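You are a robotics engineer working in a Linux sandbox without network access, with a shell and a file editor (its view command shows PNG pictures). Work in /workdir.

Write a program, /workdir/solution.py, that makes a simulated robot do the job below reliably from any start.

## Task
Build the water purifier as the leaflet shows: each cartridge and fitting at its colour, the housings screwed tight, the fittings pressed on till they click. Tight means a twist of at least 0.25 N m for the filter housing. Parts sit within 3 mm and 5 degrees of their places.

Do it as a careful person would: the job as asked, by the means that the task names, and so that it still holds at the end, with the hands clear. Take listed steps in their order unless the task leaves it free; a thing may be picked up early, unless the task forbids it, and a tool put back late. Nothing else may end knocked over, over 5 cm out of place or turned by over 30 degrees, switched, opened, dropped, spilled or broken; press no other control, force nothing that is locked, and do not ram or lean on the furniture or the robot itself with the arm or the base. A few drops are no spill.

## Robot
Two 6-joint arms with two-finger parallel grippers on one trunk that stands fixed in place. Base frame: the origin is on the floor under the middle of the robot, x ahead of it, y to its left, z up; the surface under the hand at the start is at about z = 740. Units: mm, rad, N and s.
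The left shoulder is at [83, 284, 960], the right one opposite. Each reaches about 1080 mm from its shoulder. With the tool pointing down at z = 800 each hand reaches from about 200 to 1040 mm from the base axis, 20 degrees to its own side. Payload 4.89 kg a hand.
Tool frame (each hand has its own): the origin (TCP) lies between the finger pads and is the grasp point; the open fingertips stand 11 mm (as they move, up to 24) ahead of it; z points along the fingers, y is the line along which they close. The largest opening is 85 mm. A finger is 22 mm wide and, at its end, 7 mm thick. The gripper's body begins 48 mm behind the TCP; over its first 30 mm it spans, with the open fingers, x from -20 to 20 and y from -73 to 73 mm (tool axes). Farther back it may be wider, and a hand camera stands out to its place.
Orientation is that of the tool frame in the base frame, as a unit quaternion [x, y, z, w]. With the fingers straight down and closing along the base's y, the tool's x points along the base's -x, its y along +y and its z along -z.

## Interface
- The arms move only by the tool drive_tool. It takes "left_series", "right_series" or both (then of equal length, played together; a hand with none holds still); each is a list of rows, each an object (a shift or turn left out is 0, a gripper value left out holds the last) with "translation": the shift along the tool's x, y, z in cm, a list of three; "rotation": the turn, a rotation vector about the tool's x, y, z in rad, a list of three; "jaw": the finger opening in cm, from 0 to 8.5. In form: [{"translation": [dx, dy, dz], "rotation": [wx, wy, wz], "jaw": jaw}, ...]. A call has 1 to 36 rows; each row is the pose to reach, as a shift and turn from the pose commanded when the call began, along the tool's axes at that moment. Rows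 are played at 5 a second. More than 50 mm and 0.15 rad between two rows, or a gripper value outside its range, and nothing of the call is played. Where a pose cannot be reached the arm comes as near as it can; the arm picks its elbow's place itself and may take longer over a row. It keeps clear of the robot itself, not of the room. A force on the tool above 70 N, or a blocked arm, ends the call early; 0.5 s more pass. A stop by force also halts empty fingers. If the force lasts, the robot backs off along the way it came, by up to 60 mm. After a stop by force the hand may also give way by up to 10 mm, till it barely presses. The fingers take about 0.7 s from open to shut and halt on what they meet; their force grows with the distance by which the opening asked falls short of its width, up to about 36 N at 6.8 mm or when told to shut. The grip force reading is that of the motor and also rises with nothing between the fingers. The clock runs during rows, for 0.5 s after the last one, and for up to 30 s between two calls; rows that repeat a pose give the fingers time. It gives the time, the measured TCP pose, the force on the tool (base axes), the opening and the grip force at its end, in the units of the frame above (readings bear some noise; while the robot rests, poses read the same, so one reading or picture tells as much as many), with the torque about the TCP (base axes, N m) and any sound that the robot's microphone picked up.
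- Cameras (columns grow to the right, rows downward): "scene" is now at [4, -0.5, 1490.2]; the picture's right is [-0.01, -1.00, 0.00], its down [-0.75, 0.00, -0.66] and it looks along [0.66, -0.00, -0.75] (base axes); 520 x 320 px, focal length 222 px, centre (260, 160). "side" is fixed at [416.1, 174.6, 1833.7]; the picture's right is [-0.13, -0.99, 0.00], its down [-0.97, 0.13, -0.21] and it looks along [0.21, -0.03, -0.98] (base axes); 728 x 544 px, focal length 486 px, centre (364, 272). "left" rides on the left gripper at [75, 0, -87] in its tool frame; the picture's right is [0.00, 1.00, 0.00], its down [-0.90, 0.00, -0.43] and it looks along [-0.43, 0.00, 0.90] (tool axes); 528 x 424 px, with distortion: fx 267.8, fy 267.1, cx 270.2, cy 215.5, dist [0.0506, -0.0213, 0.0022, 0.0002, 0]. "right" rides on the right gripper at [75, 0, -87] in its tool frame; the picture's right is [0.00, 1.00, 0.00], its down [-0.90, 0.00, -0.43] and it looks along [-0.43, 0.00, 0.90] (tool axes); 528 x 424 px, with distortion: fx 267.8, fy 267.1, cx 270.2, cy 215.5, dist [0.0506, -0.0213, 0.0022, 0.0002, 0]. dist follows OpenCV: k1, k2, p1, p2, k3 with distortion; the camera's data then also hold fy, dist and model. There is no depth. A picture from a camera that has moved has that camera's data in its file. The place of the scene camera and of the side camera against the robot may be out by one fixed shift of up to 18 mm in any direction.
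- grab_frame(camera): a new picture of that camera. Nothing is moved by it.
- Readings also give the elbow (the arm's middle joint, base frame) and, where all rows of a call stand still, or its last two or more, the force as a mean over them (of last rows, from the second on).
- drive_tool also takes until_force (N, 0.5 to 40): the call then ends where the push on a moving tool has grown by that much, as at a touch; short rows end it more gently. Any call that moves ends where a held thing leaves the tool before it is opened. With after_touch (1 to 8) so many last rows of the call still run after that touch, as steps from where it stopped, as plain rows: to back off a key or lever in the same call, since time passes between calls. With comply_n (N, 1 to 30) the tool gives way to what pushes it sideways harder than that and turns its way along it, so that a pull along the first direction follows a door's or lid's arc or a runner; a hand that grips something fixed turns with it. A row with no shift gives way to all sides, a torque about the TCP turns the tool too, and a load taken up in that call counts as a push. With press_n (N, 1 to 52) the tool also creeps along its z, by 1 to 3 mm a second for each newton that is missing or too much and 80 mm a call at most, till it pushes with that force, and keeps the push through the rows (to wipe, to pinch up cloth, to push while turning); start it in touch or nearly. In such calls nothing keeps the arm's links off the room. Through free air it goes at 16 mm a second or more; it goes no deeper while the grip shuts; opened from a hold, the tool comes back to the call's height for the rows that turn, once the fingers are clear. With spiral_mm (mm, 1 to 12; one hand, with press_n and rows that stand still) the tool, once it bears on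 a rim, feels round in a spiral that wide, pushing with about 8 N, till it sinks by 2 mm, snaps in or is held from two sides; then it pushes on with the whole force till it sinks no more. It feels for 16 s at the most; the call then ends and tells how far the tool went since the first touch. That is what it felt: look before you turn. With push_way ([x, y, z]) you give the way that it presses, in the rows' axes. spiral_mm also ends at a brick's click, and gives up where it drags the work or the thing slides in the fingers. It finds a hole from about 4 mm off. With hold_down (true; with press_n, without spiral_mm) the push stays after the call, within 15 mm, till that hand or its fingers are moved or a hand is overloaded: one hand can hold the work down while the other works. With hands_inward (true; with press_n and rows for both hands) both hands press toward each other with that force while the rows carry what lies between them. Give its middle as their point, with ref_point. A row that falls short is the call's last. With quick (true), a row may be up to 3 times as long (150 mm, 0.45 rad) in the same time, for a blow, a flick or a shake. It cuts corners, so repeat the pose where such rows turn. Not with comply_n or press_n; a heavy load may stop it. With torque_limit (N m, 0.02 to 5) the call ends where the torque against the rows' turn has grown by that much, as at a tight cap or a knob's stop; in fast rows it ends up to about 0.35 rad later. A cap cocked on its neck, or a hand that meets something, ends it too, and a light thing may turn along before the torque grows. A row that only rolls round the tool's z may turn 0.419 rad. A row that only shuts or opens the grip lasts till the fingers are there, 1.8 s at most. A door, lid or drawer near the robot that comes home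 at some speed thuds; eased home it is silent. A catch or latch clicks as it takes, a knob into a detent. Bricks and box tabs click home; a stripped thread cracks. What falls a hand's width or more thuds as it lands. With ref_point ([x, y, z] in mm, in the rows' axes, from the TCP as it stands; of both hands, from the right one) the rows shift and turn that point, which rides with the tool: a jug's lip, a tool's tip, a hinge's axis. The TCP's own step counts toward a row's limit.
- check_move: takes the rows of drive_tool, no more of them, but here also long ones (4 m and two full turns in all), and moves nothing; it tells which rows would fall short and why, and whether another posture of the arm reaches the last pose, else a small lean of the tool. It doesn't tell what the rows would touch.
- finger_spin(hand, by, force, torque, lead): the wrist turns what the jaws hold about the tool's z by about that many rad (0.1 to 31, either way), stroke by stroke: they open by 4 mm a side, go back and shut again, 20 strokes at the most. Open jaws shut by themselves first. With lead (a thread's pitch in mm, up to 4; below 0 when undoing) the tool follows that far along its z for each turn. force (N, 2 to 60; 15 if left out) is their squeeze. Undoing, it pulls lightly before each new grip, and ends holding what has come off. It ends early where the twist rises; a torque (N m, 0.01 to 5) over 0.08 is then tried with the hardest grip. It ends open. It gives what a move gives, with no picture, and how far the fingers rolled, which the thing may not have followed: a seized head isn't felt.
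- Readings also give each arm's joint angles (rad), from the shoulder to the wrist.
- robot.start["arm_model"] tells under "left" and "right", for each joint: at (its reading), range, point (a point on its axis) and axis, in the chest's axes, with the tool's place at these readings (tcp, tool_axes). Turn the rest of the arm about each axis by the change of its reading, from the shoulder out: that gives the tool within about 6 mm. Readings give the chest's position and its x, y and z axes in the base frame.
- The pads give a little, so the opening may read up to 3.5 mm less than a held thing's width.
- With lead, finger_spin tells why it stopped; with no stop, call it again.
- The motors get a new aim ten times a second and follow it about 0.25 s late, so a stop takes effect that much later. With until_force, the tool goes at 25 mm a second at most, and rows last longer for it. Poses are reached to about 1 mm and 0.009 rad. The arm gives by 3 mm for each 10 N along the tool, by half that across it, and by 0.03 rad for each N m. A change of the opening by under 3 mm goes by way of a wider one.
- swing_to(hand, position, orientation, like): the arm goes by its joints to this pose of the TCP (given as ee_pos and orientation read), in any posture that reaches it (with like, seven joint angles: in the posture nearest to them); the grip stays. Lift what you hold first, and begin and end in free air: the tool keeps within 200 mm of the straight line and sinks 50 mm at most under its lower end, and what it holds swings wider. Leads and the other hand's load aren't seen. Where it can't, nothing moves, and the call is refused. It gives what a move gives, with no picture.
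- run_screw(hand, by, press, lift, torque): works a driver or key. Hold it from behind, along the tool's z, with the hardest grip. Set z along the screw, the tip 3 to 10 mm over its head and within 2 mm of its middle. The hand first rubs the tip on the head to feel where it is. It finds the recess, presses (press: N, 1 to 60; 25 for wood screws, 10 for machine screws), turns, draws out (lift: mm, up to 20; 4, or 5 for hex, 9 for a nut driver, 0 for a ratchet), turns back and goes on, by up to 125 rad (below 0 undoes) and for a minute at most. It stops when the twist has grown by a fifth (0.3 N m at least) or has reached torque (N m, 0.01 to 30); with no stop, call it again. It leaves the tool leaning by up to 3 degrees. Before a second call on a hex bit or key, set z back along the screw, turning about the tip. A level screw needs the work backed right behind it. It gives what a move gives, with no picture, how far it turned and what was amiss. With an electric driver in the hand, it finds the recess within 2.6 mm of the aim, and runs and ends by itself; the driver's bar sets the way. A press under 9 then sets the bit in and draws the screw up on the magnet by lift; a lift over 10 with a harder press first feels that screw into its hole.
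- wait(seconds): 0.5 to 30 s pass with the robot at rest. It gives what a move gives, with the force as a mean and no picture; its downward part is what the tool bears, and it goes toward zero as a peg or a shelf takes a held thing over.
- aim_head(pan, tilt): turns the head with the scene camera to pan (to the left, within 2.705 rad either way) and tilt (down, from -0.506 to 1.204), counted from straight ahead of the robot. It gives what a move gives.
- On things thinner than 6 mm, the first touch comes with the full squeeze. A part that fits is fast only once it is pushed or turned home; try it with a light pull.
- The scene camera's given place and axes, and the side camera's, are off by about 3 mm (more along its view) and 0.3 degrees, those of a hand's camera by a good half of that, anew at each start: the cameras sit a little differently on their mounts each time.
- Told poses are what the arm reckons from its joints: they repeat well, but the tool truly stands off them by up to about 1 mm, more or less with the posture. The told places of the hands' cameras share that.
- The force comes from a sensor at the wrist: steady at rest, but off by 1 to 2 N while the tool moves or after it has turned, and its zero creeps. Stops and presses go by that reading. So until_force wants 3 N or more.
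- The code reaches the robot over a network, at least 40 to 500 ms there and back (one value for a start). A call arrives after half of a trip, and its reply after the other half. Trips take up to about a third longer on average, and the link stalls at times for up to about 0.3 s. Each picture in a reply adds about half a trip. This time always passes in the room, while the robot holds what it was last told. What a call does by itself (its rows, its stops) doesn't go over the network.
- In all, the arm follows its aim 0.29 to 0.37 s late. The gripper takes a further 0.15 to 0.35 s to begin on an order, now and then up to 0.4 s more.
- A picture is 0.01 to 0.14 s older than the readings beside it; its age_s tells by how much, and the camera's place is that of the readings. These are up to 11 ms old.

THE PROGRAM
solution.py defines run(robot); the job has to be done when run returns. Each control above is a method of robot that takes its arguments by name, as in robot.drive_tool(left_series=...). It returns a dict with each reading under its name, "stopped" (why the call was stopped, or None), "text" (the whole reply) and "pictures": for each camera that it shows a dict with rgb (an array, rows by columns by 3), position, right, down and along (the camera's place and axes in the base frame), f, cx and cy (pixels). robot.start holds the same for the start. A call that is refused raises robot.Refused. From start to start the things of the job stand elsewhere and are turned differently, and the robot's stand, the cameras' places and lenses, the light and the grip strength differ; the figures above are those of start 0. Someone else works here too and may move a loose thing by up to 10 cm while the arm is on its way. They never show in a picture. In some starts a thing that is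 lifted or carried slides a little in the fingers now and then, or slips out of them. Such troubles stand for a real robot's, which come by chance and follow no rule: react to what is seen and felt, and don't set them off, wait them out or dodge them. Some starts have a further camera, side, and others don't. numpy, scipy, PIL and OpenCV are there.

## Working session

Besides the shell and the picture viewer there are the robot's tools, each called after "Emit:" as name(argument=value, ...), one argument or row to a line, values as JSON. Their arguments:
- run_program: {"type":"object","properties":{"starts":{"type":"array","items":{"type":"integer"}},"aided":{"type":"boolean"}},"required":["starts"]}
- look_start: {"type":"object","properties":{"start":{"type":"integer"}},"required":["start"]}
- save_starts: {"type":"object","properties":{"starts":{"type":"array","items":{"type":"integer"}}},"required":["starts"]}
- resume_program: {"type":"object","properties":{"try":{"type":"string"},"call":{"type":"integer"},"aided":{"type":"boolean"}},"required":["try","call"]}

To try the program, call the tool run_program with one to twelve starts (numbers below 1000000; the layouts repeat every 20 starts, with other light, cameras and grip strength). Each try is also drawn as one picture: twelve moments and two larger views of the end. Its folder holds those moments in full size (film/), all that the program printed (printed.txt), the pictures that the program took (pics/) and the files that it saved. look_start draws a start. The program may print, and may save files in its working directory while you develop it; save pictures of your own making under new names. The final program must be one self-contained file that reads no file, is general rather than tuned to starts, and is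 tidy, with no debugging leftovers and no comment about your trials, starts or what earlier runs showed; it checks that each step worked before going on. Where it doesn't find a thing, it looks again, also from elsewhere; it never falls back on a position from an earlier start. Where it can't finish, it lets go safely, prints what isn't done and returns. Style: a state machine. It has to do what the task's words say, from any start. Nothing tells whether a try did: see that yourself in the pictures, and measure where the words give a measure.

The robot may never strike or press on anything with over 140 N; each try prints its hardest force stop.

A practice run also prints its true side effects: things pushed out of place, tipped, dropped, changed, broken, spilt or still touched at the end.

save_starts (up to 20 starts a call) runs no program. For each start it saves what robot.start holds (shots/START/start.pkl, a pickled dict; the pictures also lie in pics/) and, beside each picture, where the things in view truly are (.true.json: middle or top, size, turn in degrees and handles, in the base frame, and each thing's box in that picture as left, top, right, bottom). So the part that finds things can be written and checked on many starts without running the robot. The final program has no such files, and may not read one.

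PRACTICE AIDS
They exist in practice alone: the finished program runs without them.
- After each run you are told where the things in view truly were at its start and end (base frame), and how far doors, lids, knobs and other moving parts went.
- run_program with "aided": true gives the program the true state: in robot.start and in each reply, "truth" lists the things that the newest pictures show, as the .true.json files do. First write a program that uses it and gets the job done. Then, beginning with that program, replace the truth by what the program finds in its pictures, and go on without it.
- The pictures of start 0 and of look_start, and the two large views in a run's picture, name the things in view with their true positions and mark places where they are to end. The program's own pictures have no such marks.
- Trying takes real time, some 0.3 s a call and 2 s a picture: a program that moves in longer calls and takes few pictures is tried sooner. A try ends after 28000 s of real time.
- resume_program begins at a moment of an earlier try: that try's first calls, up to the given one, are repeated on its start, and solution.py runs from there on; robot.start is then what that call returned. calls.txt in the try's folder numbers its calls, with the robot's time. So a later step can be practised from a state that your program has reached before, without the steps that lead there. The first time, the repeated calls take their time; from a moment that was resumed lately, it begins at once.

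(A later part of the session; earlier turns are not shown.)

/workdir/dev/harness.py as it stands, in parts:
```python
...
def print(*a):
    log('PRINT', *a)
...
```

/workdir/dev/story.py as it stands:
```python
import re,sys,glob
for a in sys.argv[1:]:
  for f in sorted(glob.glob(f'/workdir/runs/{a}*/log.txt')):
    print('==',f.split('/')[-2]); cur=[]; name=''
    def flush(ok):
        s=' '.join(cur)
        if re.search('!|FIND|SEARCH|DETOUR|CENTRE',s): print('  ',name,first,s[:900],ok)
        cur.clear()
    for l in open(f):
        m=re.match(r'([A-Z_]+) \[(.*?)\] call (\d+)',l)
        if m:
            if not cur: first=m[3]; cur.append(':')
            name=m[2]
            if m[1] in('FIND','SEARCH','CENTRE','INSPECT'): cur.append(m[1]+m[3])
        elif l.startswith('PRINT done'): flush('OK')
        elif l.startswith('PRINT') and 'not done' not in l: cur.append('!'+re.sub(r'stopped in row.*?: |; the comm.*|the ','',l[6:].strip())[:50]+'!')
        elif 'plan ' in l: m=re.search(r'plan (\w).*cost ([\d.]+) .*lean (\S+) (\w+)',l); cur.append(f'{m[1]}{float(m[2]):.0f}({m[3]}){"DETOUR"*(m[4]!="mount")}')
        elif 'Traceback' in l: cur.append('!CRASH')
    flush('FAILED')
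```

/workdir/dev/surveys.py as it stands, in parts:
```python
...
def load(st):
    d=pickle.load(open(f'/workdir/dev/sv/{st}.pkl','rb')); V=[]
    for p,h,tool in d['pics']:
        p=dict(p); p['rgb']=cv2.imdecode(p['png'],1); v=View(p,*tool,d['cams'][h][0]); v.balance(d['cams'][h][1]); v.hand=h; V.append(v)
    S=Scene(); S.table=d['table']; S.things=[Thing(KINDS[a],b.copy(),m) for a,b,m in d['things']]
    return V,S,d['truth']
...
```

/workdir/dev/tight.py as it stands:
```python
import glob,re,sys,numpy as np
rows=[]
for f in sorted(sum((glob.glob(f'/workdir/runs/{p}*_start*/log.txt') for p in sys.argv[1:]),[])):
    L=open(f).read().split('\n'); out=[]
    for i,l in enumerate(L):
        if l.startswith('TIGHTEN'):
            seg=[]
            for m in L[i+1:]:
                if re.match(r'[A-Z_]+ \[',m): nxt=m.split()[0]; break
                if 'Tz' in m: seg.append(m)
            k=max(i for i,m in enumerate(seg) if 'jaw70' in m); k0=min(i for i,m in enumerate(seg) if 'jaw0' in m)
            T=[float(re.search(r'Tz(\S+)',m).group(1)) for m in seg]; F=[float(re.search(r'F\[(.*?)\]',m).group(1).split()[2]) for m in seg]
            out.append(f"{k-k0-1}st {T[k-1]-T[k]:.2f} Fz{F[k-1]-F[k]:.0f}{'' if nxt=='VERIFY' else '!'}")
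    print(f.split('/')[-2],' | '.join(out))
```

Emit:
run_program(
  starts=[110,111,112,113,115,116,117,118,103,105,119,107],
  aided=true,
)

```text
start 110: the program ran to its end; ended at 867 s after 361 calls; force stops 0; side effects: none; picture: runs/027_start110/film.png
truly, at the start (base frame, mm): purifier base middle [632.0, -141.0, 768.0], turned -164.0 degrees; sealing ring middle [536.0, 222.0, 754.0], turned -89.0 degrees; sediment cartridge middle [879.0, -577.0, 785.0], turned -34.0 degrees; top bung middle [691.0, 347.0, 750.0], turned -20.0 degrees; sealing ring middle [537.0, 132.0, 754.0], turned -89.0 degrees; carbon cartridge middle [818.0, -384.0, 785.0], turned -98.0 degrees; top bung middle [545.0, 335.0, 750.0], turned -131.0 degrees; sealing ring middle [537.0, 42.0, 754.0], turned -89.0 degrees; membrane cartridge middle [713.0, -532.0, 789.0], turned -62.0 degrees; top bung middle [459.0, 157.0, 750.0], turned -102.0 degrees; filter housing middle [875.0, 250.0, 797.0], turned -113.0 degrees; filter housing middle [746.0, 213.0, 801.0], turned -59.0 degrees; filter housing middle [757.0, 93.0, 801.0], turned -74.0 degrees; inlet elbow middle [450.0, -178.0, 756.0], turned -87.0 degrees; pressure gauge middle [551.0, -603.0, 758.0], turned -137.0 degrees; tap knob middle [562.0, -293.0, 753.0], turned -145.0 degrees
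truly, at the end (base frame, mm): purifier base middle [631.0, -141.0, 768.0], turned -164.0 degrees; sealing ring middle [720.0, -147.0, 773.0], turned -118.0 degrees; sediment cartridge middle [720.0, -146.0, 829.0], turned -3.0 degrees; top bung middle [640.0, -170.0, 874.0], turned -64.0 degrees; sealing ring middle [640.0, -170.0, 773.0], turned -118.0 degrees; carbon cartridge middle [640.0, -170.0, 829.0], turned -81.0 degrees; top bung middle [721.0, -145.0, 874.0], turned -175.0 degrees; sealing ring middle [559.0, -194.0, 773.0], turned -118.0 degrees; membrane cartridge middle [559.0, -194.0, 829.0], turned -31.0 degrees; top bung middle [559.0, -194.0, 874.0], turned -130.0 degrees; filter housing middle [559.0, -194.0, 832.0], turned -165.0 degrees; filter housing middle [640.0, -170.0, 832.0], turned -91.0 degrees; filter housing middle [720.0, -146.0, 832.0], turned -95.0 degrees; inlet elbow middle [721.0, -73.0, 789.0], turned -165.0 degrees; pressure gauge middle [653.0, -93.0, 787.0], turned -161.0 degrees; tap knob middle [587.0, -112.0, 786.0], turned 156.0 degrees
END t=867.0 left=[]

start 111: the program ran to its end; ended at 812 s after 357 calls; force stops 0; side effects: none; picture: runs/027_start111/film.png
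truly, at the start (base frame, mm): purifier base middle [599.0, 47.0, 768.0], turned 4.0 degrees; sealing ring middle [483.0, 430.0, 754.0], turned -90.0 degrees; sediment cartridge middle [825.0, -359.0, 785.0], turned 89.0 degrees; top bung middle [767.0, 427.0, 750.0], turned 121.0 degrees; sealing ring middle [483.0, 340.0, 754.0], turned -90.0 degrees; carbon cartridge middle [665.0, -166.0, 789.0], turned 149.0 degrees; top bung middle [455.0, 514.0, 750.0], turned -6.0 degrees; sealing ring middle [483.0, 250.0, 754.0], turned -90.0 degrees; membrane cartridge middle [794.0, -220.0, 785.0], turned 69.0 degrees; top bung middle [640.0, 182.0, 750.0], turned 150.0 degrees; filter housing middle [704.0, 446.0, 801.0], turned 174.0 degrees; filter housing middle [589.0, 382.0, 801.0], turned -130.0 degrees; filter housing middle [637.0, 265.0, 801.0], turned -144.0 degrees; inlet elbow middle [548.0, -205.0, 760.0], turned 172.0 degrees; pressure gauge middle [723.0, -144.0, 758.0], turned -94.0 degrees; tap knob middle [399.0, -181.0, 753.0], turned 62.0 degrees
truly, at the end (base frame, mm): purifier base middle [597.0, 49.0, 768.0], turned 3.0 degrees; sealing ring middle [596.0, 79.0, 773.0], turned -132.0 degrees; sediment cartridge middle [512.0, 75.0, 829.0], turned 122.0 degrees; top bung middle [596.0, 80.0, 874.0], turned 93.0 degrees; sealing ring middle [511.0, 75.0, 773.0], turned -117.0 degrees; carbon cartridge middle [596.0, 80.0, 829.0], turned 168.0 degrees; top bung middle [512.0, 75.0, 874.0], turned -63.0 degrees; sealing ring middle [679.0, 84.0, 773.0], turned -103.0 degrees; membrane cartridge middle [679.0, 84.0, 829.0], turned 86.0 degrees; top bung middle [679.0, 83.0, 874.0], turned 137.0 degrees; filter housing middle [679.0, 84.0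, 832.0], turned 138.0 degrees; filter housing middle [511.0, 75.0, 832.0], turned -179.0 degrees; filter housing middle [595.0, 79.0, 832.0], turned -163.0 degrees; inlet elbow middle [494.0, 4.0, 789.0], turned 1.0 degrees; pressure gauge middle [565.0, 8.0, 787.0], turned 3.0 degrees; tap knob middle [633.0, 11.0, 786.0], turned 140.0 degrees
END t=811.6 left=[]

start 112: the program ran to its end; ended at 787 s after 371 calls; force stops 0; side effects: none; picture: runs/027_start112/film.png
truly, at the start (base frame, mm): purifier base middle [793.0, -67.0, 768.0], turned -84.0 degrees; sealing ring middle [609.0, 329.0, 754.0], turned -85.0 degrees; sediment cartridge middle [795.0, -456.0, 789.0], turned 123.0 degrees; top bung middle [630.0, 3.0, 750.0], turned 113.0 degrees; sealing ring middle [617.0, 240.0, 754.0], turned -85.0 degrees; carbon cartridge middle [778.0, -252.0, 789.0], turned 102.0 degrees; top bung middle [641.0, 52.0, 750.0], turned 108.0 degrees; sealing ring middle [625.0, 151.0, 754.0], turned -85.0 degrees; membrane cartridge middle [856.0, -340.0, 789.0], turned 123.0 degrees; top bung middle [830.0, 392.0, 754.0], turned -131.0 degrees; filter housing middle [761.0, 342.0, 801.0], turned 43.0 degrees; filter housing middle [702.0, 256.0, 801.0], turned 171.0 degrees; filter housing middle [832.0, 183.0, 801.0], turned -72.0 degrees; inlet elbow middle [733.0, -466.0, 760.0], turned -71.0 degrees; pressure gauge middle [633.0, -230.0, 758.0], turned -170.0 degrees; tap knob middle [578.0, -122.0, 753.0], turned 23.0 degrees
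truly, at the end (base frame, mm): purifier base middle [792.0, -68.0, 768.0], turned -85.0 degrees; sealing ring middle [815.0, 18.0, 773.0], turned -110.0 degrees; sediment cartridge middle [815.0, 18.0, 829.0], turned 158.0 degrees; top bung middle [815.0, 18.0, 874.0], turned 117.0 degrees; sealing ring middle [830.0, -149.0, 773.0], turned -110.0 degrees; carbon cartridge middle [822.0, -65.0, 829.0], turned 122.0 degrees; top bung middle [823.0, -65.0, 874.0], turned 99.0 degrees; sealing ring middle [822.0, -66.0, 773.0], turned -111.0 degrees; membrane cartridge middle [830.0, -150.0, 829.0], turned 143.0 degrees; top bung middle [829.0, -149.0, 874.0], turned -175.0 degrees; filter housing middle [822.0, -66.0, 832.0], turned -21.0 degrees; filter housing middle [830.0, -149.0, 832.0], turned 138.0 degrees; filter housing middle [815.0, 18.0, 832.0], turned -90.0 degrees; inlet elbow middle [743.0, 33.0, 789.0], turned -87.0 degrees; pressure gauge middle [750.0, -38.0, 787.0], turned -85.0 degrees; tap knob middle [756.0, -106.0, 786.0], turned 22.0 degrees
END t=786.8 left=[]

start 113: the program ran to its end; ended at 851 s after 382 calls; force stops 0; side effects: none; picture: runs/027_start113/film.png
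truly, at the start (base frame, mm): purifier base middle [563.0, -173.0, 768.0], turned -175.0 degrees; sealing ring middle [416.0, 264.0, 754.0], turned -89.0 degrees; sediment cartridge middle [577.0, -601.0, 785.0], turned 4.0 degrees; top bung middle [595.0, 392.0, 750.0], turned 166.0 degrees; sealing ring middle [418.0, 174.0, 754.0], turned -89.0 degrees; carbon cartridge middle [586.0, -314.0, 789.0], turned 162.0 degrees; top bung middle [665.0, 245.0, 754.0], turned 69.0 degrees; sealing ring middle [420.0, 84.0, 754.0], turned -89.0 degrees; membrane cartridge middle [588.0, -501.0, 789.0], turned -108.0 degrees; top bung middle [446.0, -44.0, 750.0], turned -20.0 degrees; filter housing middle [577.0, 267.0, 801.0], turned -112.0 degrees; filter housing middle [643.0, 116.0, 801.0], turned -169.0 degrees; filter housing middle [554.0, 83.0, 801.0], turned 105.0 degrees; inlet elbow middle [701.0, -397.0, 756.0], turned 88.0 degrees; pressure gauge middle [493.0, -604.0, 754.0], turned -90.0 degrees; tap knob middle [366.0, -311.0, 757.0], turned 76.0 degrees
truly, at the end (base frame, mm): purifier base middle [562.0, -174.0, 768.0], turned -176.0 degrees; sealing ring middle [480.0, -210.0, 773.0], turned -130.0 degrees; sediment cartridge middle [649.0, -197.0, 829.0], turned 37.0 degrees; top bung middle [564.0, -204.0, 874.0], turned 111.0 degrees; sealing ring middle [648.0, -198.0, 773.0], turned -114.0 degrees; carbon cartridge middle [564.0, -204.0, 829.0], turned 166.0 degrees; top bung middle [480.0, -211.0, 874.0], turned 30.0 degrees; sealing ring middle [564.0, -204.0, 773.0], turned -99.0 degrees; membrane cartridge middle [481.0, -211.0, 829.0], turned -74.0 degrees; top bung middle [649.0, -198.0, 874.0], turned -45.0 degrees; filter housing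 middle [481.0, -211.0, 832.0], turned -161.0 degrees; filter housing middle [564.0, -204.0, 832.0], turned 159.0 degrees; filter housing middle [648.0, -198.0, 832.0], turned 72.0 degrees; inlet elbow middle [663.0, -126.0, 789.0], turned -175.0 degrees; pressure gauge middle [593.0, -132.0, 787.0], turned -175.0 degrees; tap knob middle [525.0, -137.0, 786.0], turned 68.0 degrees
END t=850.6 left=[]

start 115: the program ran to its end; ended at 923 s after 384 calls; force stops 0; side effects: none; picture: runs/027_start115/film.png
truly, at the start (base frame, mm): purifier base middle [518.0, -65.0, 768.0], turned -94.0 degrees; sealing ring middle [429.0, 328.0, 754.0], turned -91.0 degrees; sediment cartridge middle [782.0, -494.0, 785.0], turned -148.0 degrees; top bung middle [545.0, 275.0, 754.0], turned -127.0 degrees; sealing ring middle [427.0, 238.0, 754.0], turned -91.0 degrees; carbon cartridge middle [590.0, -283.0, 789.0], turned 129.0 degrees; top bung middle [673.0, 52.0, 750.0], turned 18.0 degrees; sealing ring middle [426.0, 148.0, 754.0], turned -91.0 degrees; membrane cartridge middle [656.0, -362.0, 789.0], turned 44.0 degrees; top bung middle [785.0, 195.0, 750.0], turned 124.0 degrees; filter housing middle [553.0, 466.0, 797.0], turned 16.0 degrees; filter housing middle [627.0, 235.0, 801.0], turned -91.0 degrees; filter housing middle [595.0, 152.0, 801.0], turned 27.0 degrees; inlet elbow middle [382.0, -159.0, 756.0], turned 35.0 degrees; pressure gauge middle [419.0, -370.0, 758.0], turned -107.0 degrees; tap knob middle [514.0, -549.0, 753.0], turned -22.0 degrees
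truly, at the end (base frame, mm): purifier base middle [518.0, -65.0, 768.0], turned -94.0 degrees; sealing ring middle [541.0, -151.0, 773.0], turned -141.0 degrees; sediment cartridge middle [555.0, 17.0, 829.0], turned -107.0 degrees; top bung middle [549.0, -67.0, 874.0], turned -135.0 degrees; sealing ring middle [554.0, 17.0, 773.0], turned -111.0 degrees; carbon cartridge middle [548.0, -67.0, 829.0], turned 157.0 degrees; top bung middle [555.0, 17.0, 874.0], turned 14.0 degrees; sealing ring middle [547.0, -67.0, 773.0], turned -111.0 degrees; membrane cartridge middle [541.0, -151.0, 829.0], turned 70.0 degrees; top bung middle [542.0, -152.0, 874.0], turned 90.0 degrees; filter housing middle [541.0, -151.0, 832.0], turned -75.0 degrees; filter housing middle [554.0, 16.0, 832.0], turned -118.0 degrees; filter housing middle [548.0, -67.0, 832.0], turned 0.0 degrees; inlet elbow middle [486.0, 42.0, 789.0], turned -91.0 degrees; pressure gauge middle [481.0, -28.0, 787.0], turned -93.0 degrees; tap knob middle [475.0, -96.0, 786.0], turned 18.0 degrees
END t=923.0 left=[]

start 116: the program ran to its end; ended at 863 s after 359 calls; force stops 0; side effects: none; picture: runs/027_start116/film.png
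truly, at the start (base frame, mm): purifier base middle [507.0, -11.0, 768.0], turned -17.0 degrees; sealing ring middle [423.0, 365.0, 754.0], turned -93.0 degrees; sediment cartridge middle [621.0, -509.0, 785.0], turned 159.0 degrees; top bung middle [716.0, 303.0, 750.0], turned 43.0 degrees; sealing ring middle [418.0, 275.0, 754.0], turned -93.0 degrees; carbon cartridge middle [654.0, -205.0, 789.0], turned 178.0 degrees; top bung middle [472.0, 157.0, 754.0], turned -51.0 degrees; sealing ring middle [412.0, 185.0, 754.0], turned -93.0 degrees; membrane cartridge middle [654.0, -339.0, 789.0], turned -39.0 degrees; top bung middle [637.0, 497.0, 750.0], turned 95.0 degrees; filter housing middle [642.0, 346.0, 801.0], turned 112.0 degrees; filter housing middle [617.0, 263.0, 801.0], turned -93.0 degrees; filter housing middle [557.0, 187.0, 801.0], turned 86.0 degrees; inlet elbow middle [525.0, -394.0, 760.0], turned -2.0 degrees; pressure gauge middle [442.0, -193.0, 758.0], turned -58.0 degrees; tap knob middle [580.0, -250.0, 757.0], turned 22.0 degrees
truly, at the end (base frame, mm): purifier base middle [506.0, -12.0, 768.0], turned -18.0 degrees; sealing ring middle [515.0, 17.0, 773.0], turned -142.0 degrees; sediment cartridge middle [435.0, 42.0, 829.0], turned -144.0 degrees; top bung middle [596.0, -9.0, 874.0], turned 10.0 degrees; sealing ring middle [436.0, 42.0, 773.0], turned -126.0 degrees; carbon cartridge middle [516.0, 17.0, 829.0], turned -154.0 degrees; top bung middle [516.0, 16.0, 874.0], turned -69.0 degrees; sealing ring middle [596.0, -8.0, 773.0], turned -111.0 degrees; membrane cartridge middle [596.0, -8.0, 829.0], turned -13.0 degrees; filter housing middle [515.0, 17.0, 832.0], turned 70.0 degrees; filter housing middle [435.0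, 43.0, 832.0], turned -133.0 degrees; filter housing middle [595.0, -9.0, 832.0], turned 67.0 degrees; inlet elbow middle [394.0, -18.0, 788.0], turned -19.0 degrees; pressure gauge middle [461.0, -39.0, 787.0], turned -17.0 degrees; tap knob middle [526.0, -60.0, 786.0], turned 65.0 degrees; swivel spout middle [579.0, -104.0, 839.0], turned -18.0 degrees
END t=863.0 left=[]

start 117: the program ran to its end; ended at 909 s after 365 calls; force stops 0; side effects: none; picture: runs/027_start117/film.png
truly, at the start (base frame, mm): purifier base middle [637.0, -162.0, 768.0], turned -98.0 degrees; sealing ring middle [483.0, 230.0, 754.0], turned -90.0 degrees; sediment cartridge middle [527.0, -568.0, 789.0], turned -42.0 degrees; top bung middle [580.0, 271.0, 754.0], turned -86.0 degrees; sealing ring middle [483.0, 140.0, 754.0], turned -90.0 degrees; carbon cartridge middle [646.0, -355.0, 789.0], turned 83.0 degrees; top bung middle [413.0, -47.0, 750.0], turned -180.0 degrees; sealing ring middle [483.0, 50.0, 754.0], turned -90.0 degrees; membrane cartridge middle [665.0, -455.0, 789.0], turned -176.0 degrees; top bung middle [467.0, -95.0, 750.0], turned -38.0 degrees; filter housing middle [582.0, 179.0, 801.0], turned -127.0 degrees; filter housing middle [711.0, 132.0, 801.0], turned -123.0 degrees; filter housing middle [665.0, 39.0, 801.0], turned 45.0 degrees; inlet elbow middle [476.0, -247.0, 756.0], turned -131.0 degrees; pressure gauge middle [443.0, -456.0, 758.0], turned -52.0 degrees; tap knob middle [448.0, -153.0, 753.0], turned 60.0 degrees
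truly, at the end (base frame, mm): purifier base middle [634.0, -162.0, 768.0], turned -99.0 degrees; sealing ring middle [649.0, -250.0, 773.0], turned -132.0 degrees; sediment cartridge middle [678.0, -85.0, 829.0], turned 6.0 degrees; top bung middle [650.0, -249.0, 874.0], turned -125.0 degrees; sealing ring middle [678.0, -84.0, 773.0], turned -100.0 degrees; carbon cartridge middle [663.0, -167.0, 829.0], turned 104.0 degrees; top bung middle [663.0, -167.0, 874.0], turned 134.0 degrees; sealing ring middle [664.0, -167.0, 773.0], turned -95.0 degrees; membrane cartridge middle [650.0, -250.0, 829.0], turned -156.0 degrees; top bung middle [678.0, -85.0, 874.0], turned -53.0 degrees; filter housing middle [664.0, -167.0, 832.0], turned -160.0 degrees; filter housing middle [650.0, -250.0, 832.0], turned -156.0 degrees; filter housing middle [677.0, -84.0, 832.0], turned 25.0 degrees; inlet elbow middle [612.0, -52.0, 789.0], turned -102.0 degrees; pressure gauge middle [600.0, -122.0, 787.0], turned -99.0 degrees; tap knob middle [589.0, -189.0, 786.0], turned 52.0 degrees
END t=909.0 left=[]

start 118: the program ran to its end; ended at 973 s after 424 calls; force stops 0; side effects: none; picture: runs/027_start118/film.png
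truly, at the start (base frame, mm): purifier base middle [592.0, 8.0, 768.0], turned 170.0 degrees; sealing ring middle [481.0, 374.0, 754.0], turned -90.0 degrees; sediment cartridge middle [482.0, -289.0, 789.0], turned 82.0 degrees; top bung middle [599.0, 395.0, 754.0], turned -73.0 degrees; sealing ring middle [482.0, 284.0, 754.0], turned -90.0 degrees; carbon cartridge middle [733.0, -143.0, 785.0], turned 151.0 degrees; top bung middle [623.0, 161.0, 754.0], turned -154.0 degrees; sealing ring middle [482.0, 194.0, 754.0], turned -90.0 degrees; membrane cartridge middle [643.0, -269.0, 789.0], turned 138.0 degrees; top bung middle [397.0, 251.0, 752.0], turned -91.0 degrees; filter housing middle [672.0, 505.0, 797.0], turned -59.0 degrees; filter housing middle [857.0, 370.0, 797.0], turned -63.0 degrees; filter housing middle [792.0, 272.0, 797.0], turned 100.0 degrees; inlet elbow middle [672.0, -400.0, 760.0], turned 33.0 degrees; pressure gauge middle [663.0, -449.0, 758.0], turned 173.0 degrees; tap knob middle [744.0, -403.0, 753.0], turned 24.0 degrees
truly, at the end (base frame, mm): purifier base middle [593.0, 10.0, 768.0], turned 169.0 degrees; sealing ring middle [587.0, -19.0, 773.0], turned -132.0 degrees; sediment cartridge middle [670.0, -35.0, 829.0], turned 101.0 degrees; top bung middle [671.0, -35.0, 874.0], turned -115.0 degrees; sealing ring middle [670.0, -35.0, 773.0], turned -116.0 degrees; carbon cartridge middle [588.0, -19.0, 829.0], turned 171.0 degrees; top bung middle [588.0, -19.0, 874.0], turned -164.0 degrees; sealing ring middle [505.0, -4.0, 773.0], turned -116.0 degrees; membrane cartridge middle [505.0, -3.0, 829.0], turned 171.0 degrees; top bung middle [506.0, -3.0, 874.0], turned 48.0 degrees; filter housing middle [587.0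, -19.0, 832.0], turned -124.0 degrees; filter housing middle [505.0, -3.0, 832.0], turned -111.0 degrees; filter housing middle [670.0, -35.0, 832.0], turned 66.0 degrees; inlet elbow middle [703.0, 29.0, 789.0], turned 167.0 degrees; pressure gauge middle [634.0, 43.0, 787.0], turned 170.0 degrees; tap knob middle [567.0, 56.0, 786.0], turned -2.0 degrees
END t=973.0 left=[]

start 103: the program ran to its end; ended at 860 s after 384 calls; force stops 0; side effects: none; picture: runs/027_start103/film.png
truly, at the start (base frame, mm): purifier base middle [738.0, -106.0, 768.0], turned -87.0 degrees; sealing ring middle [586.0, 277.0, 754.0], turned -89.0 degrees; sediment cartridge middle [909.0, -483.0, 785.0], turned 38.0 degrees; top bung middle [486.0, 57.0, 750.0], turned -30.0 degrees; sealing ring middle [588.0, 187.0, 754.0], turned -89.0 degrees; carbon cartridge middle [786.0, -349.0, 789.0], turned -127.0 degrees; top bung middle [676.0, 303.0, 754.0], turned -167.0 degrees; sealing ring middle [589.0, 97.0, 754.0], turned -89.0 degrees; membrane cartridge middle [755.0, -487.0, 789.0], turned 32.0 degrees; top bung middle [511.0, 229.0, 750.0], turned 27.0 degrees; filter housing middle [794.0, 300.0, 801.0], turned 40.0 degrees; filter housing middle [670.0, 147.0, 801.0], turned 115.0 degrees; filter housing middle [785.0, 84.0, 801.0], turned -22.0 degrees; inlet elbow middle [531.0, -453.0, 760.0], turned 48.0 degrees; pressure gauge middle [606.0, -21.0, 754.0], turned -179.0 degrees; tap knob middle [594.0, -209.0, 753.0], turned 86.0 degrees
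truly, at the end (base frame, mm): purifier base middle [737.0, -106.0, 768.0], turned -87.0 degrees; sealing ring middle [770.0, -189.0, 773.0], turned -133.0 degrees; sediment cartridge middle [763.0, -22.0, 829.0], turned 72.0 degrees; top bung middle [763.0, -22.0, 874.0], turned -48.0 degrees; sealing ring middle [763.0, -21.0, 773.0], turned -102.0 degrees; carbon cartridge middle [767.0, -104.0, 829.0], turned -109.0 degrees; top bung middle [767.0, -104.0, 874.0], turned 152.0 degrees; sealing ring middle [767.0, -105.0, 773.0], turned -116.0 degrees; membrane cartridge middle [771.0, -189.0, 829.0], turned 25.0 degrees; top bung middle [771.0, -189.0, 874.0], turned -21.0 degrees; filter housing middle [770.0, -189.0, 832.0], turned -12.0 degrees; filter housing middle [763.0, -21.0, 832.0], turned 94.0 degrees; filter housing middle [767.0, -105.0, 832.0], turned -41.0 degrees; inlet elbow middle [692.0, -4.0, 789.0], turned -88.0 degrees; pressure gauge middle [695.0, -74.0, 787.0], turned -87.0 degrees; tap knob middle [698.0, -142.0, 786.0], turned 74.0 degrees
END t=859.9 left=[]

start 105: the program ran to its end; ended at 756 s after 358 calls; force stops 0; side effects: none; picture: runs/027_start105/film.png
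truly, at the start (base frame, mm): purifier base middle [566.0, -45.0, 768.0], turned 0.0 degrees; sealing ring middle [483.0, 380.0, 754.0], turned -90.0 degrees; sediment cartridge middle [536.0, -408.0, 789.0], turned -101.0 degrees; top bung middle [401.0, 239.0, 750.0], turned -29.0 degrees; sealing ring middle [483.0, 290.0, 754.0], turned -90.0 degrees; carbon cartridge middle [568.0, -231.0, 789.0], turned -108.0 degrees; top bung middle [398.0, 313.0, 750.0], turned -145.0 degrees; sealing ring middle [483.0, 200.0, 754.0], turned -90.0 degrees; membrane cartridge middle [644.0, -277.0, 789.0], turned 51.0 degrees; top bung middle [569.0, 88.0, 750.0], turned 107.0 degrees; filter housing middle [791.0, 371.0, 797.0], turned -148.0 degrees; filter housing middle [662.0, 318.0, 801.0], turned 144.0 degrees; filter housing middle [659.0, 193.0, 801.0], turned -34.0 degrees; inlet elbow middle [677.0, -211.0, 760.0], turned 47.0 degrees; pressure gauge middle [759.0, -413.0, 755.0], turned -85.0 degrees; tap knob middle [421.0, -328.0, 757.0], turned -57.0 degrees
truly, at the end (base frame, mm): purifier base middle [566.0, -44.0, 768.0], turned 0.0 degrees; sealing ring middle [565.0, -14.0, 773.0], turned -135.0 degrees; sediment cartridge middle [481.0, -14.0, 829.0], turned -56.0 degrees; top bung middle [650.0, -13.0, 874.0], turned -60.0 degrees; sealing ring middle [481.0, -14.0, 773.0], turned -119.0 degrees; carbon cartridge middle [565.0, -14.0, 829.0], turned -93.0 degrees; top bung middle [565.0, -14.0, 874.0], turned -175.0 degrees; sealing ring middle [649.0, -14.0, 773.0], turned -105.0 degrees; membrane cartridge middle [650.0, -13.0, 829.0], turned 82.0 degrees; top bung middle [482.0, -14.0, 874.0], turned 108.0 degrees; filter housing middle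 [649.0, -14.0, 832.0], turned 176.0 degrees; filter housing middle [565.0, -14.0, 832.0], turned 107.0 degrees; filter housing middle [481.0, -15.0, 832.0], turned -40.0 degrees; inlet elbow middle [461.0, -85.0, 789.0], turned 0.0 degrees; pressure gauge middle [532.0, -84.0, 787.0], turned 1.0 degrees; tap knob middle [600.0, -84.0, 786.0], turned -71.0 degrees
END t=755.7 left=[]

start 119: the program ran to its end; ended at 944 s after 399 calls; force stops 0; side effects: none; picture: runs/027_start119/film.png
truly, at the start (base frame, mm): purifier base middle [837.0, -67.0, 768.0], turned -88.0 degrees; sealing ring middle [633.0, 330.0, 754.0], turned -90.0 degrees; sediment cartridge middle [941.0, -536.0, 785.0], turned -120.0 degrees; top bung middle [585.0, 18.0, 750.0], turned -72.0 degrees; sealing ring middle [633.0, 240.0, 754.0], turned -90.0 degrees; carbon cartridge middle [845.0, -302.0, 789.0], turned -4.0 degrees; top bung middle [959.0, 201.0, 750.0], turned -9.0 degrees; sealing ring middle [633.0, 150.0, 754.0], turned -90.0 degrees; membrane cartridge middle [810.0, -363.0, 789.0], turned 93.0 degrees; top bung middle [617.0, -90.0, 750.0], turned -44.0 degrees; filter housing middle [945.0, 283.0, 797.0], turned 58.0 degrees; filter housing middle [749.0, 186.0, 801.0], turned -156.0 degrees; filter housing middle [833.0, 150.0, 801.0], turned -90.0 degrees; inlet elbow middle [720.0, -565.0, 756.0], turned 152.0 degrees; pressure gauge middle [845.0, -446.0, 758.0], turned -22.0 degrees; tap knob middle [778.0, -582.0, 753.0], turned 166.0 degrees
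truly, at the end (base frame, mm): purifier base middle [836.0, -67.0, 768.0], turned -89.0 degrees; sealing ring middle [868.0, -150.0, 773.0], turned -133.0 degrees; sediment cartridge middle [864.0, 18.0, 829.0], turned -89.0 degrees; top bung middle [864.0, 18.0, 874.0], turned -86.0 degrees; sealing ring middle [864.0, 17.0, 773.0], turned -104.0 degrees; carbon cartridge middle [866.0, -66.0, 829.0], turned 12.0 degrees; top bung middle [868.0, -150.0, 874.0], turned -23.0 degrees; sealing ring middle [866.0, -66.0, 773.0], turned -104.0 degrees; membrane cartridge middle [868.0, -150.0, 829.0], turned 109.0 degrees; top bung middle [866.0, -66.0, 874.0], turned -38.0 degrees; filter housing middle [866.0, -66.0, 832.0], turned 52.0 degrees; filter housing middle [864.0, 18.0, 832.0], turned -177.0 degrees; filter housing middle [868.0, -150.0, 832.0], turned -112.0 degrees; inlet elbow middle [794.0, 37.0, 788.0], turned -90.0 degrees; pressure gauge middle [795.0, -34.0, 787.0], turned -89.0 degrees; tap knob middle [797.0, -102.0, 786.0], turned -162.0 degrees
END t=944.1 left=[]

start 107: the program ran to its end; ended at 747 s after 359 calls; force stops 0; side effects: none; picture: runs/027_start107/film.png
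truly, at the start (base frame, mm): purifier base middle [588.0, -110.0, 768.0], turned 116.0 degrees; sealing ring middle [483.0, 280.0, 754.0], turned -90.0 degrees; sediment cartridge middle [650.0, -465.0, 789.0], turned -178.0 degrees; top bung middle [506.0, 375.0, 750.0], turned 60.0 degrees; sealing ring middle [483.0, 190.0, 754.0], turned -90.0 degrees; carbon cartridge middle [677.0, -368.0, 789.0], turned 92.0 degrees; top bung middle [398.0, 188.0, 752.0], turned -86.0 degrees; sealing ring middle [483.0, 100.0, 754.0], turned -90.0 degrees; membrane cartridge middle [709.0, -439.0, 789.0], turned -65.0 degrees; top bung middle [548.0, 65.0, 754.0], turned 38.0 degrees; filter housing middle [664.0, 230.0, 801.0], turned 88.0 degrees; filter housing middle [855.0, 138.0, 797.0], turned -33.0 degrees; filter housing middle [675.0, 86.0, 801.0], turned -176.0 degrees; inlet elbow middle [529.0, -583.0, 756.0], turned -137.0 degrees; pressure gauge middle [435.0, -433.0, 758.0], turned -114.0 degrees; tap knob middle [672.0, -606.0, 753.0], turned -101.0 degrees
truly, at the end (base frame, mm): purifier base middle [588.0, -110.0, 768.0], turned 116.0 degrees; sealing ring middle [561.0, -123.0, 773.0], turned -124.0 degrees; sediment cartridge middle [598.0, -199.0, 829.0], turned -152.0 degrees; top bung middle [598.0, -199.0, 874.0], turned 11.0 degrees; sealing ring middle [598.0, -199.0, 773.0], turned -124.0 degrees; carbon cartridge middle [560.0, -123.0, 829.0], turned 118.0 degrees; top bung middle [524.0, -47.0, 874.0], turned -57.0 degrees; sealing ring middle [524.0, -48.0, 773.0], turned -94.0 degrees; membrane cartridge middle [524.0, -47.0, 829.0], turned -29.0 degrees; top bung middle [560.0, -124.0, 874.0], turned 18.0 degrees; filter housing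 middle [561.0, -123.0, 832.0], turned 60.0 degrees; filter housing middle [524.0, -48.0, 832.0], turned -59.0 degrees; filter housing middle [598.0, -199.0, 832.0], turned 158.0 degrees; inlet elbow middle [670.0, -187.0, 789.0], turned 116.0 degrees; pressure gauge middle [639.0, -123.0, 787.0], turned 118.0 degrees; tap knob middle [609.0, -62.0, 786.0], turned 45.0 degrees
END t=746.8 left=[]
```

```bash
cd /workdir; python dev/story.py 027; grep -h "leant on" runs/027*/log.txt | head; python dev/tight.py 027
```

```text
== 027_start103
   membrane cartridge 93 : r0(0/0) !carry: held thing left tool! FIND102 r28(0/0)DETOUR r8(45/45) OK
== 027_start105
   pressure gauge 290 : r11(19/45)DETOUR r0(0/0) OK
== 027_start107
   top bung 138 : l16(45/45)DETOUR l4(0/0) OK
== 027_start110
   filter housing 195 : l0(0/0) FIND201 l0(0/0) CENTRE223 OK
== 027_start111
   filter housing 153 : l0(0/0) FIND158 l0(0/0) CENTRE181 OK
== 027_start112
   top bung 144 : l9(0/0)DETOUR r4(0/0) OK
== 027_start113
   filter housing 196 : r0(0/0) !insert: filter housing did not go home! CENTRE222 OK
   filter housing 252 : INSPECT252 r0(0/0) CENTRE275 OK
   spout 339 : r0(1/0) FIND342 r4(4/0) OK
== 027_start115
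   filter housing 238 : l0(0/0) !lift: held thing left tool! FIND247 SEARCH251 l0(0/0) CENTRE285 OK
== 027_start116
   filter housing 155 : l0(0/0) FIND160 l0(0/0) CENTRE182 OK
== 027_start117
   pressure gauge 295 : r2(0/0) !carry: held thing left tool! FIND306 r1(0/0) OK
== 027_start118
   top bung 139 : l16(0/0)DETOUR l15(45/45)DETOUR l4(0/0) FIND173 r27(45/45)DETOUR r15(45/45)DETOUR r4(1/0) OK
== 027_start119
   sealing ring 46 : l8(0/0)DETOUR r4(0/0) OK
   top bung 155 : l11(10/10)DETOUR r4(0/0) OK
027_start103 3st 0.68 Fz0 | 3st 0.60 Fz-1 | 3st 0.65 Fz-0
027_start105 2st 0.50 Fz2 | 2st 0.57 Fz2 | 1st 0.52 Fz2
027_start107 2st 0.45 Fz-0 | 3st 0.55 Fz0 | 2st 0.53 Fz0
027_start110 2st 0.56 Fz-0 | 2st 0.48 Fz0 | 3st 0.52 Fz-0
027_start111 1st 0.49 Fz3 | 4st 0.62 Fz-0 | 2st 0.57 Fz0
027_start112 3st 0.71 Fz2 | 2st 0.59 Fz0 | 4st 0.52 Fz1
027_start113 2st 0.44 Fz1 | 4st 0.54 Fz-0 | 4st 0.67 Fz0
027_start115 3st 0.71 Fz1 | 3st 0.60 Fz0 | 2st 0.52 Fz0
027_start116 3st 0.57 Fz0 | 2st 0.61 Fz2 | 2st 0.55 Fz0
027_start117 3st 0.69 Fz-0 | 3st 0.58 Fz0 | 3st 0.71 Fz-0
027_start118 3st 0.63 Fz1 | 5st 0.83 Fz0 | 3st 0.59 Fz2
027_start119 3st 0.53 Fz0 | 4st 0.59 Fz2 | 7st 0.75 Fz1
```

View /workdir/runs/027_start116/film.png

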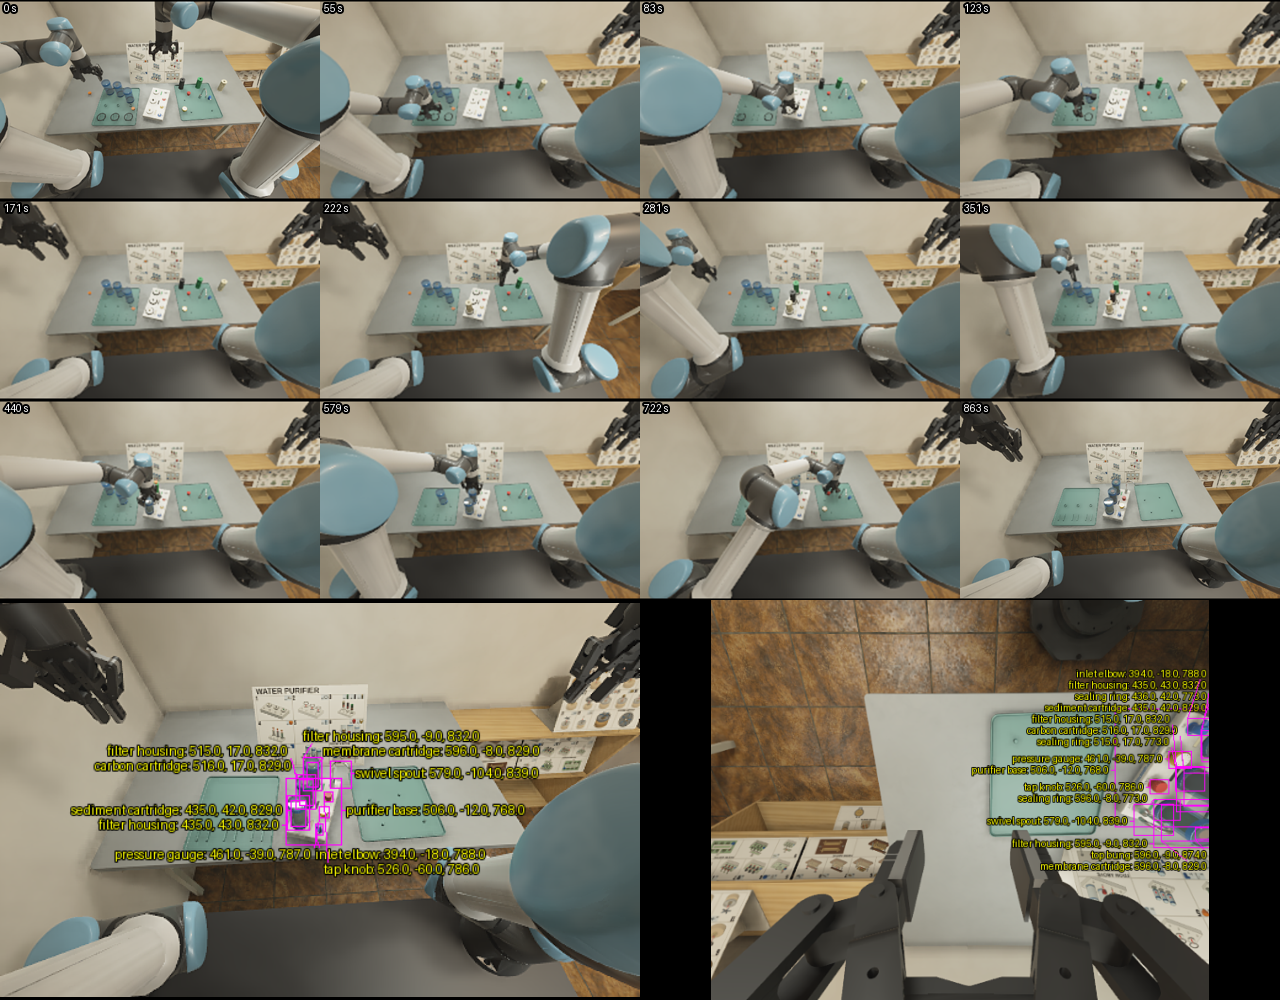

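```bash
cd /workdir; cat dev/rec.py | head -30; cat > dev/endcheck.py <<'EOF'
import sys, glob, pickle, numpy as np
def recs(run):
    f=open(run+'/rec.pkl','rb')
    while True:
        try: yield pickle.load(f)
        except EOFError: return
for run in sorted(sum((glob.glob(f'/workdir/runs/{p}*') for p in sys.argv[1:]),[])):
    last={}; bungs=None
    for r in recs(run):
        T=r['reply'].get('truth') or []
        for t in T: last[t['name']]=(r['n'],t)
        b=[t['centre'] for t in T if t['name']=='top bung']
        if len(b)==3: bungs=(r['n'],np.round(b).tolist())
    B=last['purifier base'][1]; a=np.radians(B['yaw']); R=np.array([[np.cos(a),np.sin(a),0],[-np.sin(a),np.cos(a),0],[0,0,1]])
    out=[]
    for k in ('swivel spout','inlet elbow','pressure gauge'):
        if k in last:
            n,t=last[k]; out.append(f"{k.split()[1]}@{n} {np.round(R@(np.array(t['centre'])-B['centre']),1)} y{(t['yaw']-B['yaw']+180)%360-180:.1f} t{t['tilt']}")
    print(run.split('/')[-1], ' | '.join(out), '| bungz', bungs[0], [b[2] for b in bungs[1]])
EOF
python dev/endcheck.py 026 027
```

```text
import pickle,glob,sys,numpy as np
def records(run):
    f=open(glob.glob(f'/workdir/runs/{run}')[0]+'/rec.pkl','rb'); out=[]
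    while True:
        try: out.append(pickle.load(f))
        except EOFError: return out
def changes(run,upto=9999):
    """things that moved while no hand was near"""
    prev=None
    for r in records(run):
        o=r['reply']; T=o.get('truth')
        if r['n']>upto: break
        if r['name']=='grab_frame' or not T or not prev or len(T)!=len(prev): prev=T; continue
        for a,b in zip(prev,T):
            d=np.linalg.norm(np.subtract(a['centre'],b['centre']))
            near=min(np.linalg.norm(np.subtract(o[h+'_ee_pos'],b['centre'])) for h in ('left','right'))
            if d>4 and near>60: print(r['n'],o['t'],a['name'],a['centre'],'->',b['centre'],'tilt',a['tilt'],b['tilt'],'L',o['left_ee_pos'],'R',o['right_ee_pos'],[l for l in o['text'].split('\n') if 'heard' in l],o['stopped'])
        prev=T
if __name__=='__main__':
    for a in sys.argv[1:]: print(a); changes(a)
026_start80 elbow@363 [-104.5  -39.1   21. ] y-2.0 t0 | gauge@363 [-34.  -39.8  19. ] y0.0 t0 | bungz 363 [874.0, 874.0, 874.0]
026_start81 elbow@365 [-105.3  -39.8   21. ] y-3.0 t0 | gauge@365 [-34.  -40.2  19. ] y1.0 t0 | bungz 365 [874.0, 874.0, 874.0]
026_start82 elbow@350 [-105.3  -39.8   21. ] y0.0 t0 | gauge@350 [-34.3 -39.6  19. ] y3.0 t0 | bungz 350 [874.0, 874.0, 874.0]
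026_start83 elbow@445 [-104.5  -40.4   21. ] y-1.0 t0 | gauge@445 [-33.4 -40.9  19. ] y1.0 t0 | bungz 445 [874.0, 874.0, 874.0]
026_start84 elbow@348 [-105.5  -40.5   21. ] y0.0 t0 | gauge@348 [-34.3 -40.2  19. ] y2.0 t0 | bungz 348 [874.0, 874.0, 874.0]
026_start85 elbow@622 [-104.  -40.   21.] y-1.0 t0 | gauge@622 [-34. -40.  19.] y2.0 t0 | bungz 622 [874.0, 874.0, 874.0]
026_start86 elbow@351 [-105.5  -39.5   21. ] y-1.0 t0 | gauge@351 [-34.3 -39.5  19. ] y0.0 t0 | bungz 351 [874.0, 874.0, 874.0]
026_start87 elbow@374 [-104.8  -40.1   21. ] y0.0 t0 | gauge@374 [-33.9 -40.1  19. ] y1.0 t0 | bungz 374 [874.0, 874.0, 874.0]
026_start88 elbow@366 [-104.8  -40.4   21. ] y-2.0 t0 | gauge@366 [-34.6 -40.9  19. ] y1.0 t0 | bungz 366 [874.0, 874.0, 874.0]
026_start89 elbow@354 [-104.9  -40.3   21. ] y0.0 t0 | gauge@354 [-33.6 -40.1  19. ] y1.0 t0 | bungz 354 [874.0, 874.0, 874.0]
026_start94 elbow@392 [-104.4  -40.1   20. ] y-2.0 t0 | gauge@392 [-33.9 -40.8  19. ] y0.0 t0 | bungz 392 [874.0, 874.0, 874.0]
026_start99 elbow@484 [-104.7  -39.2   21. ] y-1.0 t0 | gauge@484 [-34.7 -40.4  19. ] y1.0 t0 | bungz 484 [874.0, 874.0, 874.0]
027_start103 elbow@384 [-104.2  -39.6   21. ] y-1.0 t0 | gauge@384 [-34.2 -40.3  19. ] y0.0 t0 | bungz 384 [874.0, 874.0, 874.0]
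027_start105 elbow@358 [-105.  -41.   21.] y0.0 t0 | gauge@358 [-34. -40.  19.] y1.0 t0 | bungz 358 [874.0, 874.0, 874.0]
027_start107 elbow@359 [-105.2  -39.9   21. ] y0.0 t0 | gauge@359 [-34.  -40.1  19. ] y2.0 t0 | bungz 359 [874.0, 874.0, 874.0]
027_start110 elbow@361 [-105.3  -40.6   21. ] y-1.0 t0 | gauge@361 [-34.4 -40.1  19. ] y3.0 t0 | bungz 361 [874.0, 874.0, 874.0]
027_start111 elbow@357 [-105.2  -39.5   21. ] y-2.0 t0 | gauge@357 [-34.1 -39.3  19. ] y0.0 t0 | bungz 357 [874.0, 874.0, 874.0]
027_start112 elbow@371 [-104.9  -40.    21. ] y-2.0 t0 | gauge@371 [-33.5 -39.2  19. ] y0.0 t0 | bungz 371 [874.0, 874.0, 874.0]
027_start113 elbow@382 [-104.1  -40.8   21. ] y1.0 t0 | gauge@382 [-33.9 -39.7  19. ] y1.0 t0 | bungz 382 [874.0, 874.0, 874.0]
027_start115 elbow@384 [-104.5  -39.4   21. ] y3.0 t0 | gauge@384 [-34.3 -39.5  19. ] y1.0 t0 | bungz 384 [874.0, 874.0, 874.0]
027_start116 spout@359 [ 97.9 -64.9  71. ] y0.0 t0 | elbow@359 [-104.7  -40.3   20. ] y-1.0 t0 | gauge@359 [-34.5 -39.6  19. ] y1.0 t0 | bungz 352 [874.0, 874.0, 874.0]
027_start117 elbow@365 [-105.2  -38.9   21. ] y-3.0 t0 | gauge@365 [-34.2 -39.8  19. ] y0.0 t0 | bungz 365 [874.0, 874.0, 874.0]
027_start118 elbow@424 [-104.4  -39.6   21. ] y-2.0 t0 | gauge@424 [-34.  -40.2  19. ] y1.0 t0 | bungz 424 [874.0, 874.0, 874.0]
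027_start119 elbow@399 [-104.7  -40.2   20. ] y-1.0 t0 | gauge@399 [-33.7 -40.4  19. ] y0.0 t0 | bungz 399 [874.0, 874.0, 874.0]
```

```bash
cd /workdir; cat dev/seg.sh; dev/seg.sh 027_start113 196 224 | cut -c1-230
```

```text
#!/bin/bash
# seg.sh RUN FROM TO : log between calls
awk -v a=$2 -v b=$3 '/^[A-Z_]+ \[/{n=$NF} n>=a && n<=b' /workdir/runs/$1/log.txt | grep -v "fit ? \| pic " | sed "s|{'until_force': \([0-9]*\)}|uf\1|; s|{'press_n': 10, 'spiral_mm': 4}|SPIRAL|; s/ | base.*//" | cut -c1-170
CHOOSE [filter housing] call 196
    plan right filter housing at [642.6 113.9 801.6] cost 0.1 w58 lean 0/0 mount [ 565.8 -204.3  783.3] cpu 0.2
AIM [filter housing] call 196
  197 t414 r 8  p[598.2 113.9 941.9] r-0.96 F[ 0.6 -0.5  0.1] Tz-0.03 w70.4 g0  
      fit filter housing v1 w2 d[0.4 1.6 0. ] r[0. 0. 0.] q0.64
      fit filter housing v1 w2 d[0. 0. 0.] r[0. 0. 0.] q0.64
      fit filter housing v1 w2 d[-0. -0.  0.] r[0. 0. 0.] q0.64
  199 t416 r 3  p[642.8 115.1 899.9] r-0.99 F[0.5 0.4 0.6] Tz-0.04 w70.4 g0  
      fit filter housing v2 w2 d[-0.1 -0.1  0. ] r[0. 0. 0.] q0.60
      fit filter housing v2 w2 d[ 0. -0.  0.] r[0. 0. 0.] q0.60
      fit filter housing v2 w5 d[ 0.3  0.4 -1. ] r[ 0.2 -0.2  0. ] q0.62
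      fit filter housing v1 w2 d[-0.2 -0.2  0. ] r[0. 0. 0.] q0.58
    => ERR[-0.1 -0.7  0.6] tilt 0/0
GRASP [filter housing] call 200
  201 t422 r 22 uf6 p[643.  115.9 851. ] r-1.00 F[ 0.3 -0.2  0. ] Tz0.01 w70.4 g0  
  202 t425 r 1 jaw0  p[643.1 115.9 851.2] r-1.00 F[-0.1 -0.3 -0.7] Tz0.02 w56.8 g39  
    => ERR[ 0.  -0.2  0.2] tilt 0/0
LIFT [filter housing] call 202
  203 t426 r 4  p[642.7 115.6 885.7] r-1.00 F[ 0.1 -0.4 -1.5] Tz-0.01 w56.8 g39  
    => ERR[-0.5 -0.5  0.7] tilt 0/0
CARRY [filter housing] call 203
  204 t430 r 12  p[ 566.1 -204.6 1023. ] r-0.96 F[ 0.6  0.7 -1.6] Tz-0.03 w56.8 g38  
    => ERR[0.2 0.4 1. ] tilt 0/0
ALIGN [filter housing] call 205
  206 t432 r 2  p[ 565.7 -203.7 1002.6] r-0.96 F[ 0.5  0.1 -1. ] Tz-0.01 w56.8 g39  
      fit filter housing v2 w1 d[-0.2 -0.4 -0. ] r[ 0. -0. -0.] q0.41
      fit filter housing v2 w1 d[-0. -0. -0.] r[ 0. -0. -0.] q0.41
      fit filter housing v2 w3 d[ 0.4  0.8 -2.4] r[-0.1  0.  -0. ] q0.55
    => ERR[-0.4 -0.1  0.6] tilt 0/0
INSERT [filter housing] call 207
  208 t440 r 32 uf6 p[ 565.9 -202.9  895.3] r-0.97 F[ 0.3  0.2 -3.8] Tz0.01 w56.8 g39 STOP touch 
  209 t446 r 6 SPIRAL p[ 565.9 -203.1  895.3] r-0.97 F[ 0.2  1.6 -0.3] Tz-0.04 w56.8 g39 STOP sank the right: [-0.1, -0.2, 0.0]
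PRINT insert: the filter housing did not go home
RECOVER [filter housing] call 209
  210 t448 r wait {'seconds': 1} p[ 565.9 -203.1  895.3] r-0.97 F[ 0.1  2.7 -1.3] Tz-0.03 w56.8 g39  
  211 t455 r 32 uf15 p[ 565.8 -204.5 1002.8] r-0.97 F[-0.6  0.1 -2.1] Tz-0.01 w56.8 g38  
    => ERR[0.5 1.4 4.8] tilt 0/0
CARRY [filter housing] call 211
  212 t456 r 2  p[ 566.2 -203.5 1023.5] r-0.97 F[-0.4  0.4 -1.2] Tz-0.02 w56.8 g38  
    => ERR[0.9 1.4 5.5] tilt 0/0
ALIGN [filter housing] call 213
  214 t458 r 2  p[ 565.7 -204.5 1002.9] r-0.97 F[-0.4  0.4 -0.5] Tz-0.01 w56.8 g39  
      fit filter housing v2 w1 d[-0.9 -1.9  0. ] r[0. 0. 0.] q0.34
      fit filter housing v2 w1 d[-0.1 -0.2  0. ] r[0. 0. 0.] q0.34
      fit filter housing v2 w3 d[ 0.6  1.3 -6.7] r[-0.3  0.1 -0. ] q0.60
    => ERR[-0.5  0.1 -1.8] tilt 1/1
INSERT [filter housing] call 215
  216 t466 r 32 uf6 p[ 566.8 -203.2  899.3] r-0.97 F[ 0.9 -0.2 -0.2] Tz0.02 w56.8 g38  
  217 t468 r 1 jaw70  p[ 566.9 -203.2  899.3] r-0.97 F[-0.1 -0.1  0.5] Tz0.0 w70.4 g0  
  218 t470 r 5  p[ 566.8 -203.4  949.4] r-0.97 F[-0.3  0.3 -0.5] Tz0.01 w70.4 g0  
    => ERR[ 1.6 -0.   2.6] tilt 0/0
VERIFY [filter housing] call 218
      fit filter housing v1 w2 d[-0.7 -0.6  0. ] r[0. 0. 0.] q0.60
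      fit filter housing v1 w2 d[-0.  0.  0.] r[0. 0. 0.] q0.60
      fit filter housing v1 w5 d[ 0.3  0.6 -1.1] r[-0.4  0.3 -0. ] q0.60
    => ERR[ 0.1 -0.9 -0.1] tilt 0/0
REGRIP [filter housing] call 219
  220 t475 r 15  p[ 565.5 -204.6  939.8] r-2.91 F[-1.1 -0.9 -0.6] Tz0.04 w70.4 g0  
  222 t480 r 19 uf6 p[ 564.9 -203.8  889.9] r-2.90 F[-0.3  0.7  0. ] Tz0.0 w70.4 g0  
    => ERR[-1.  -1.  -0.1] tilt 0/0
CENTRE [filter housing] call 222
  223 t483 r 1 jaw0  p[ 564.9 -204.1  890.1] r-2.90 F[-0.3  0.6  0.4] Tz0.01 w57.3 g39  
  224 t484 r 1 jaw70  p[ 564.9 -204.1  890.1] r-2.90 F[-0.2  0.8 -0.1] Tz-0.02 w70.4 g0  
  225 t486 r 5  p[ 564.9 -204.1  890.2] r-1.33 F[0.5 0.7 0.6] Tz-0.03 w70.4 g0  
  226 t489 r 1 jaw0  p[ 565.  -204.   890.3] r-1.33 F[1.1 0.7 0.2] Tz-0.04 w57.3 g38  
  227 t490 r 1 jaw70  p[ 565.  -204.   890.3] r-1.33 F[1.3 0.7 0.3] Tz-0.03 w70.4 g0  
    => ERR[-1.  -1.  -0.1] tilt 0/0
```

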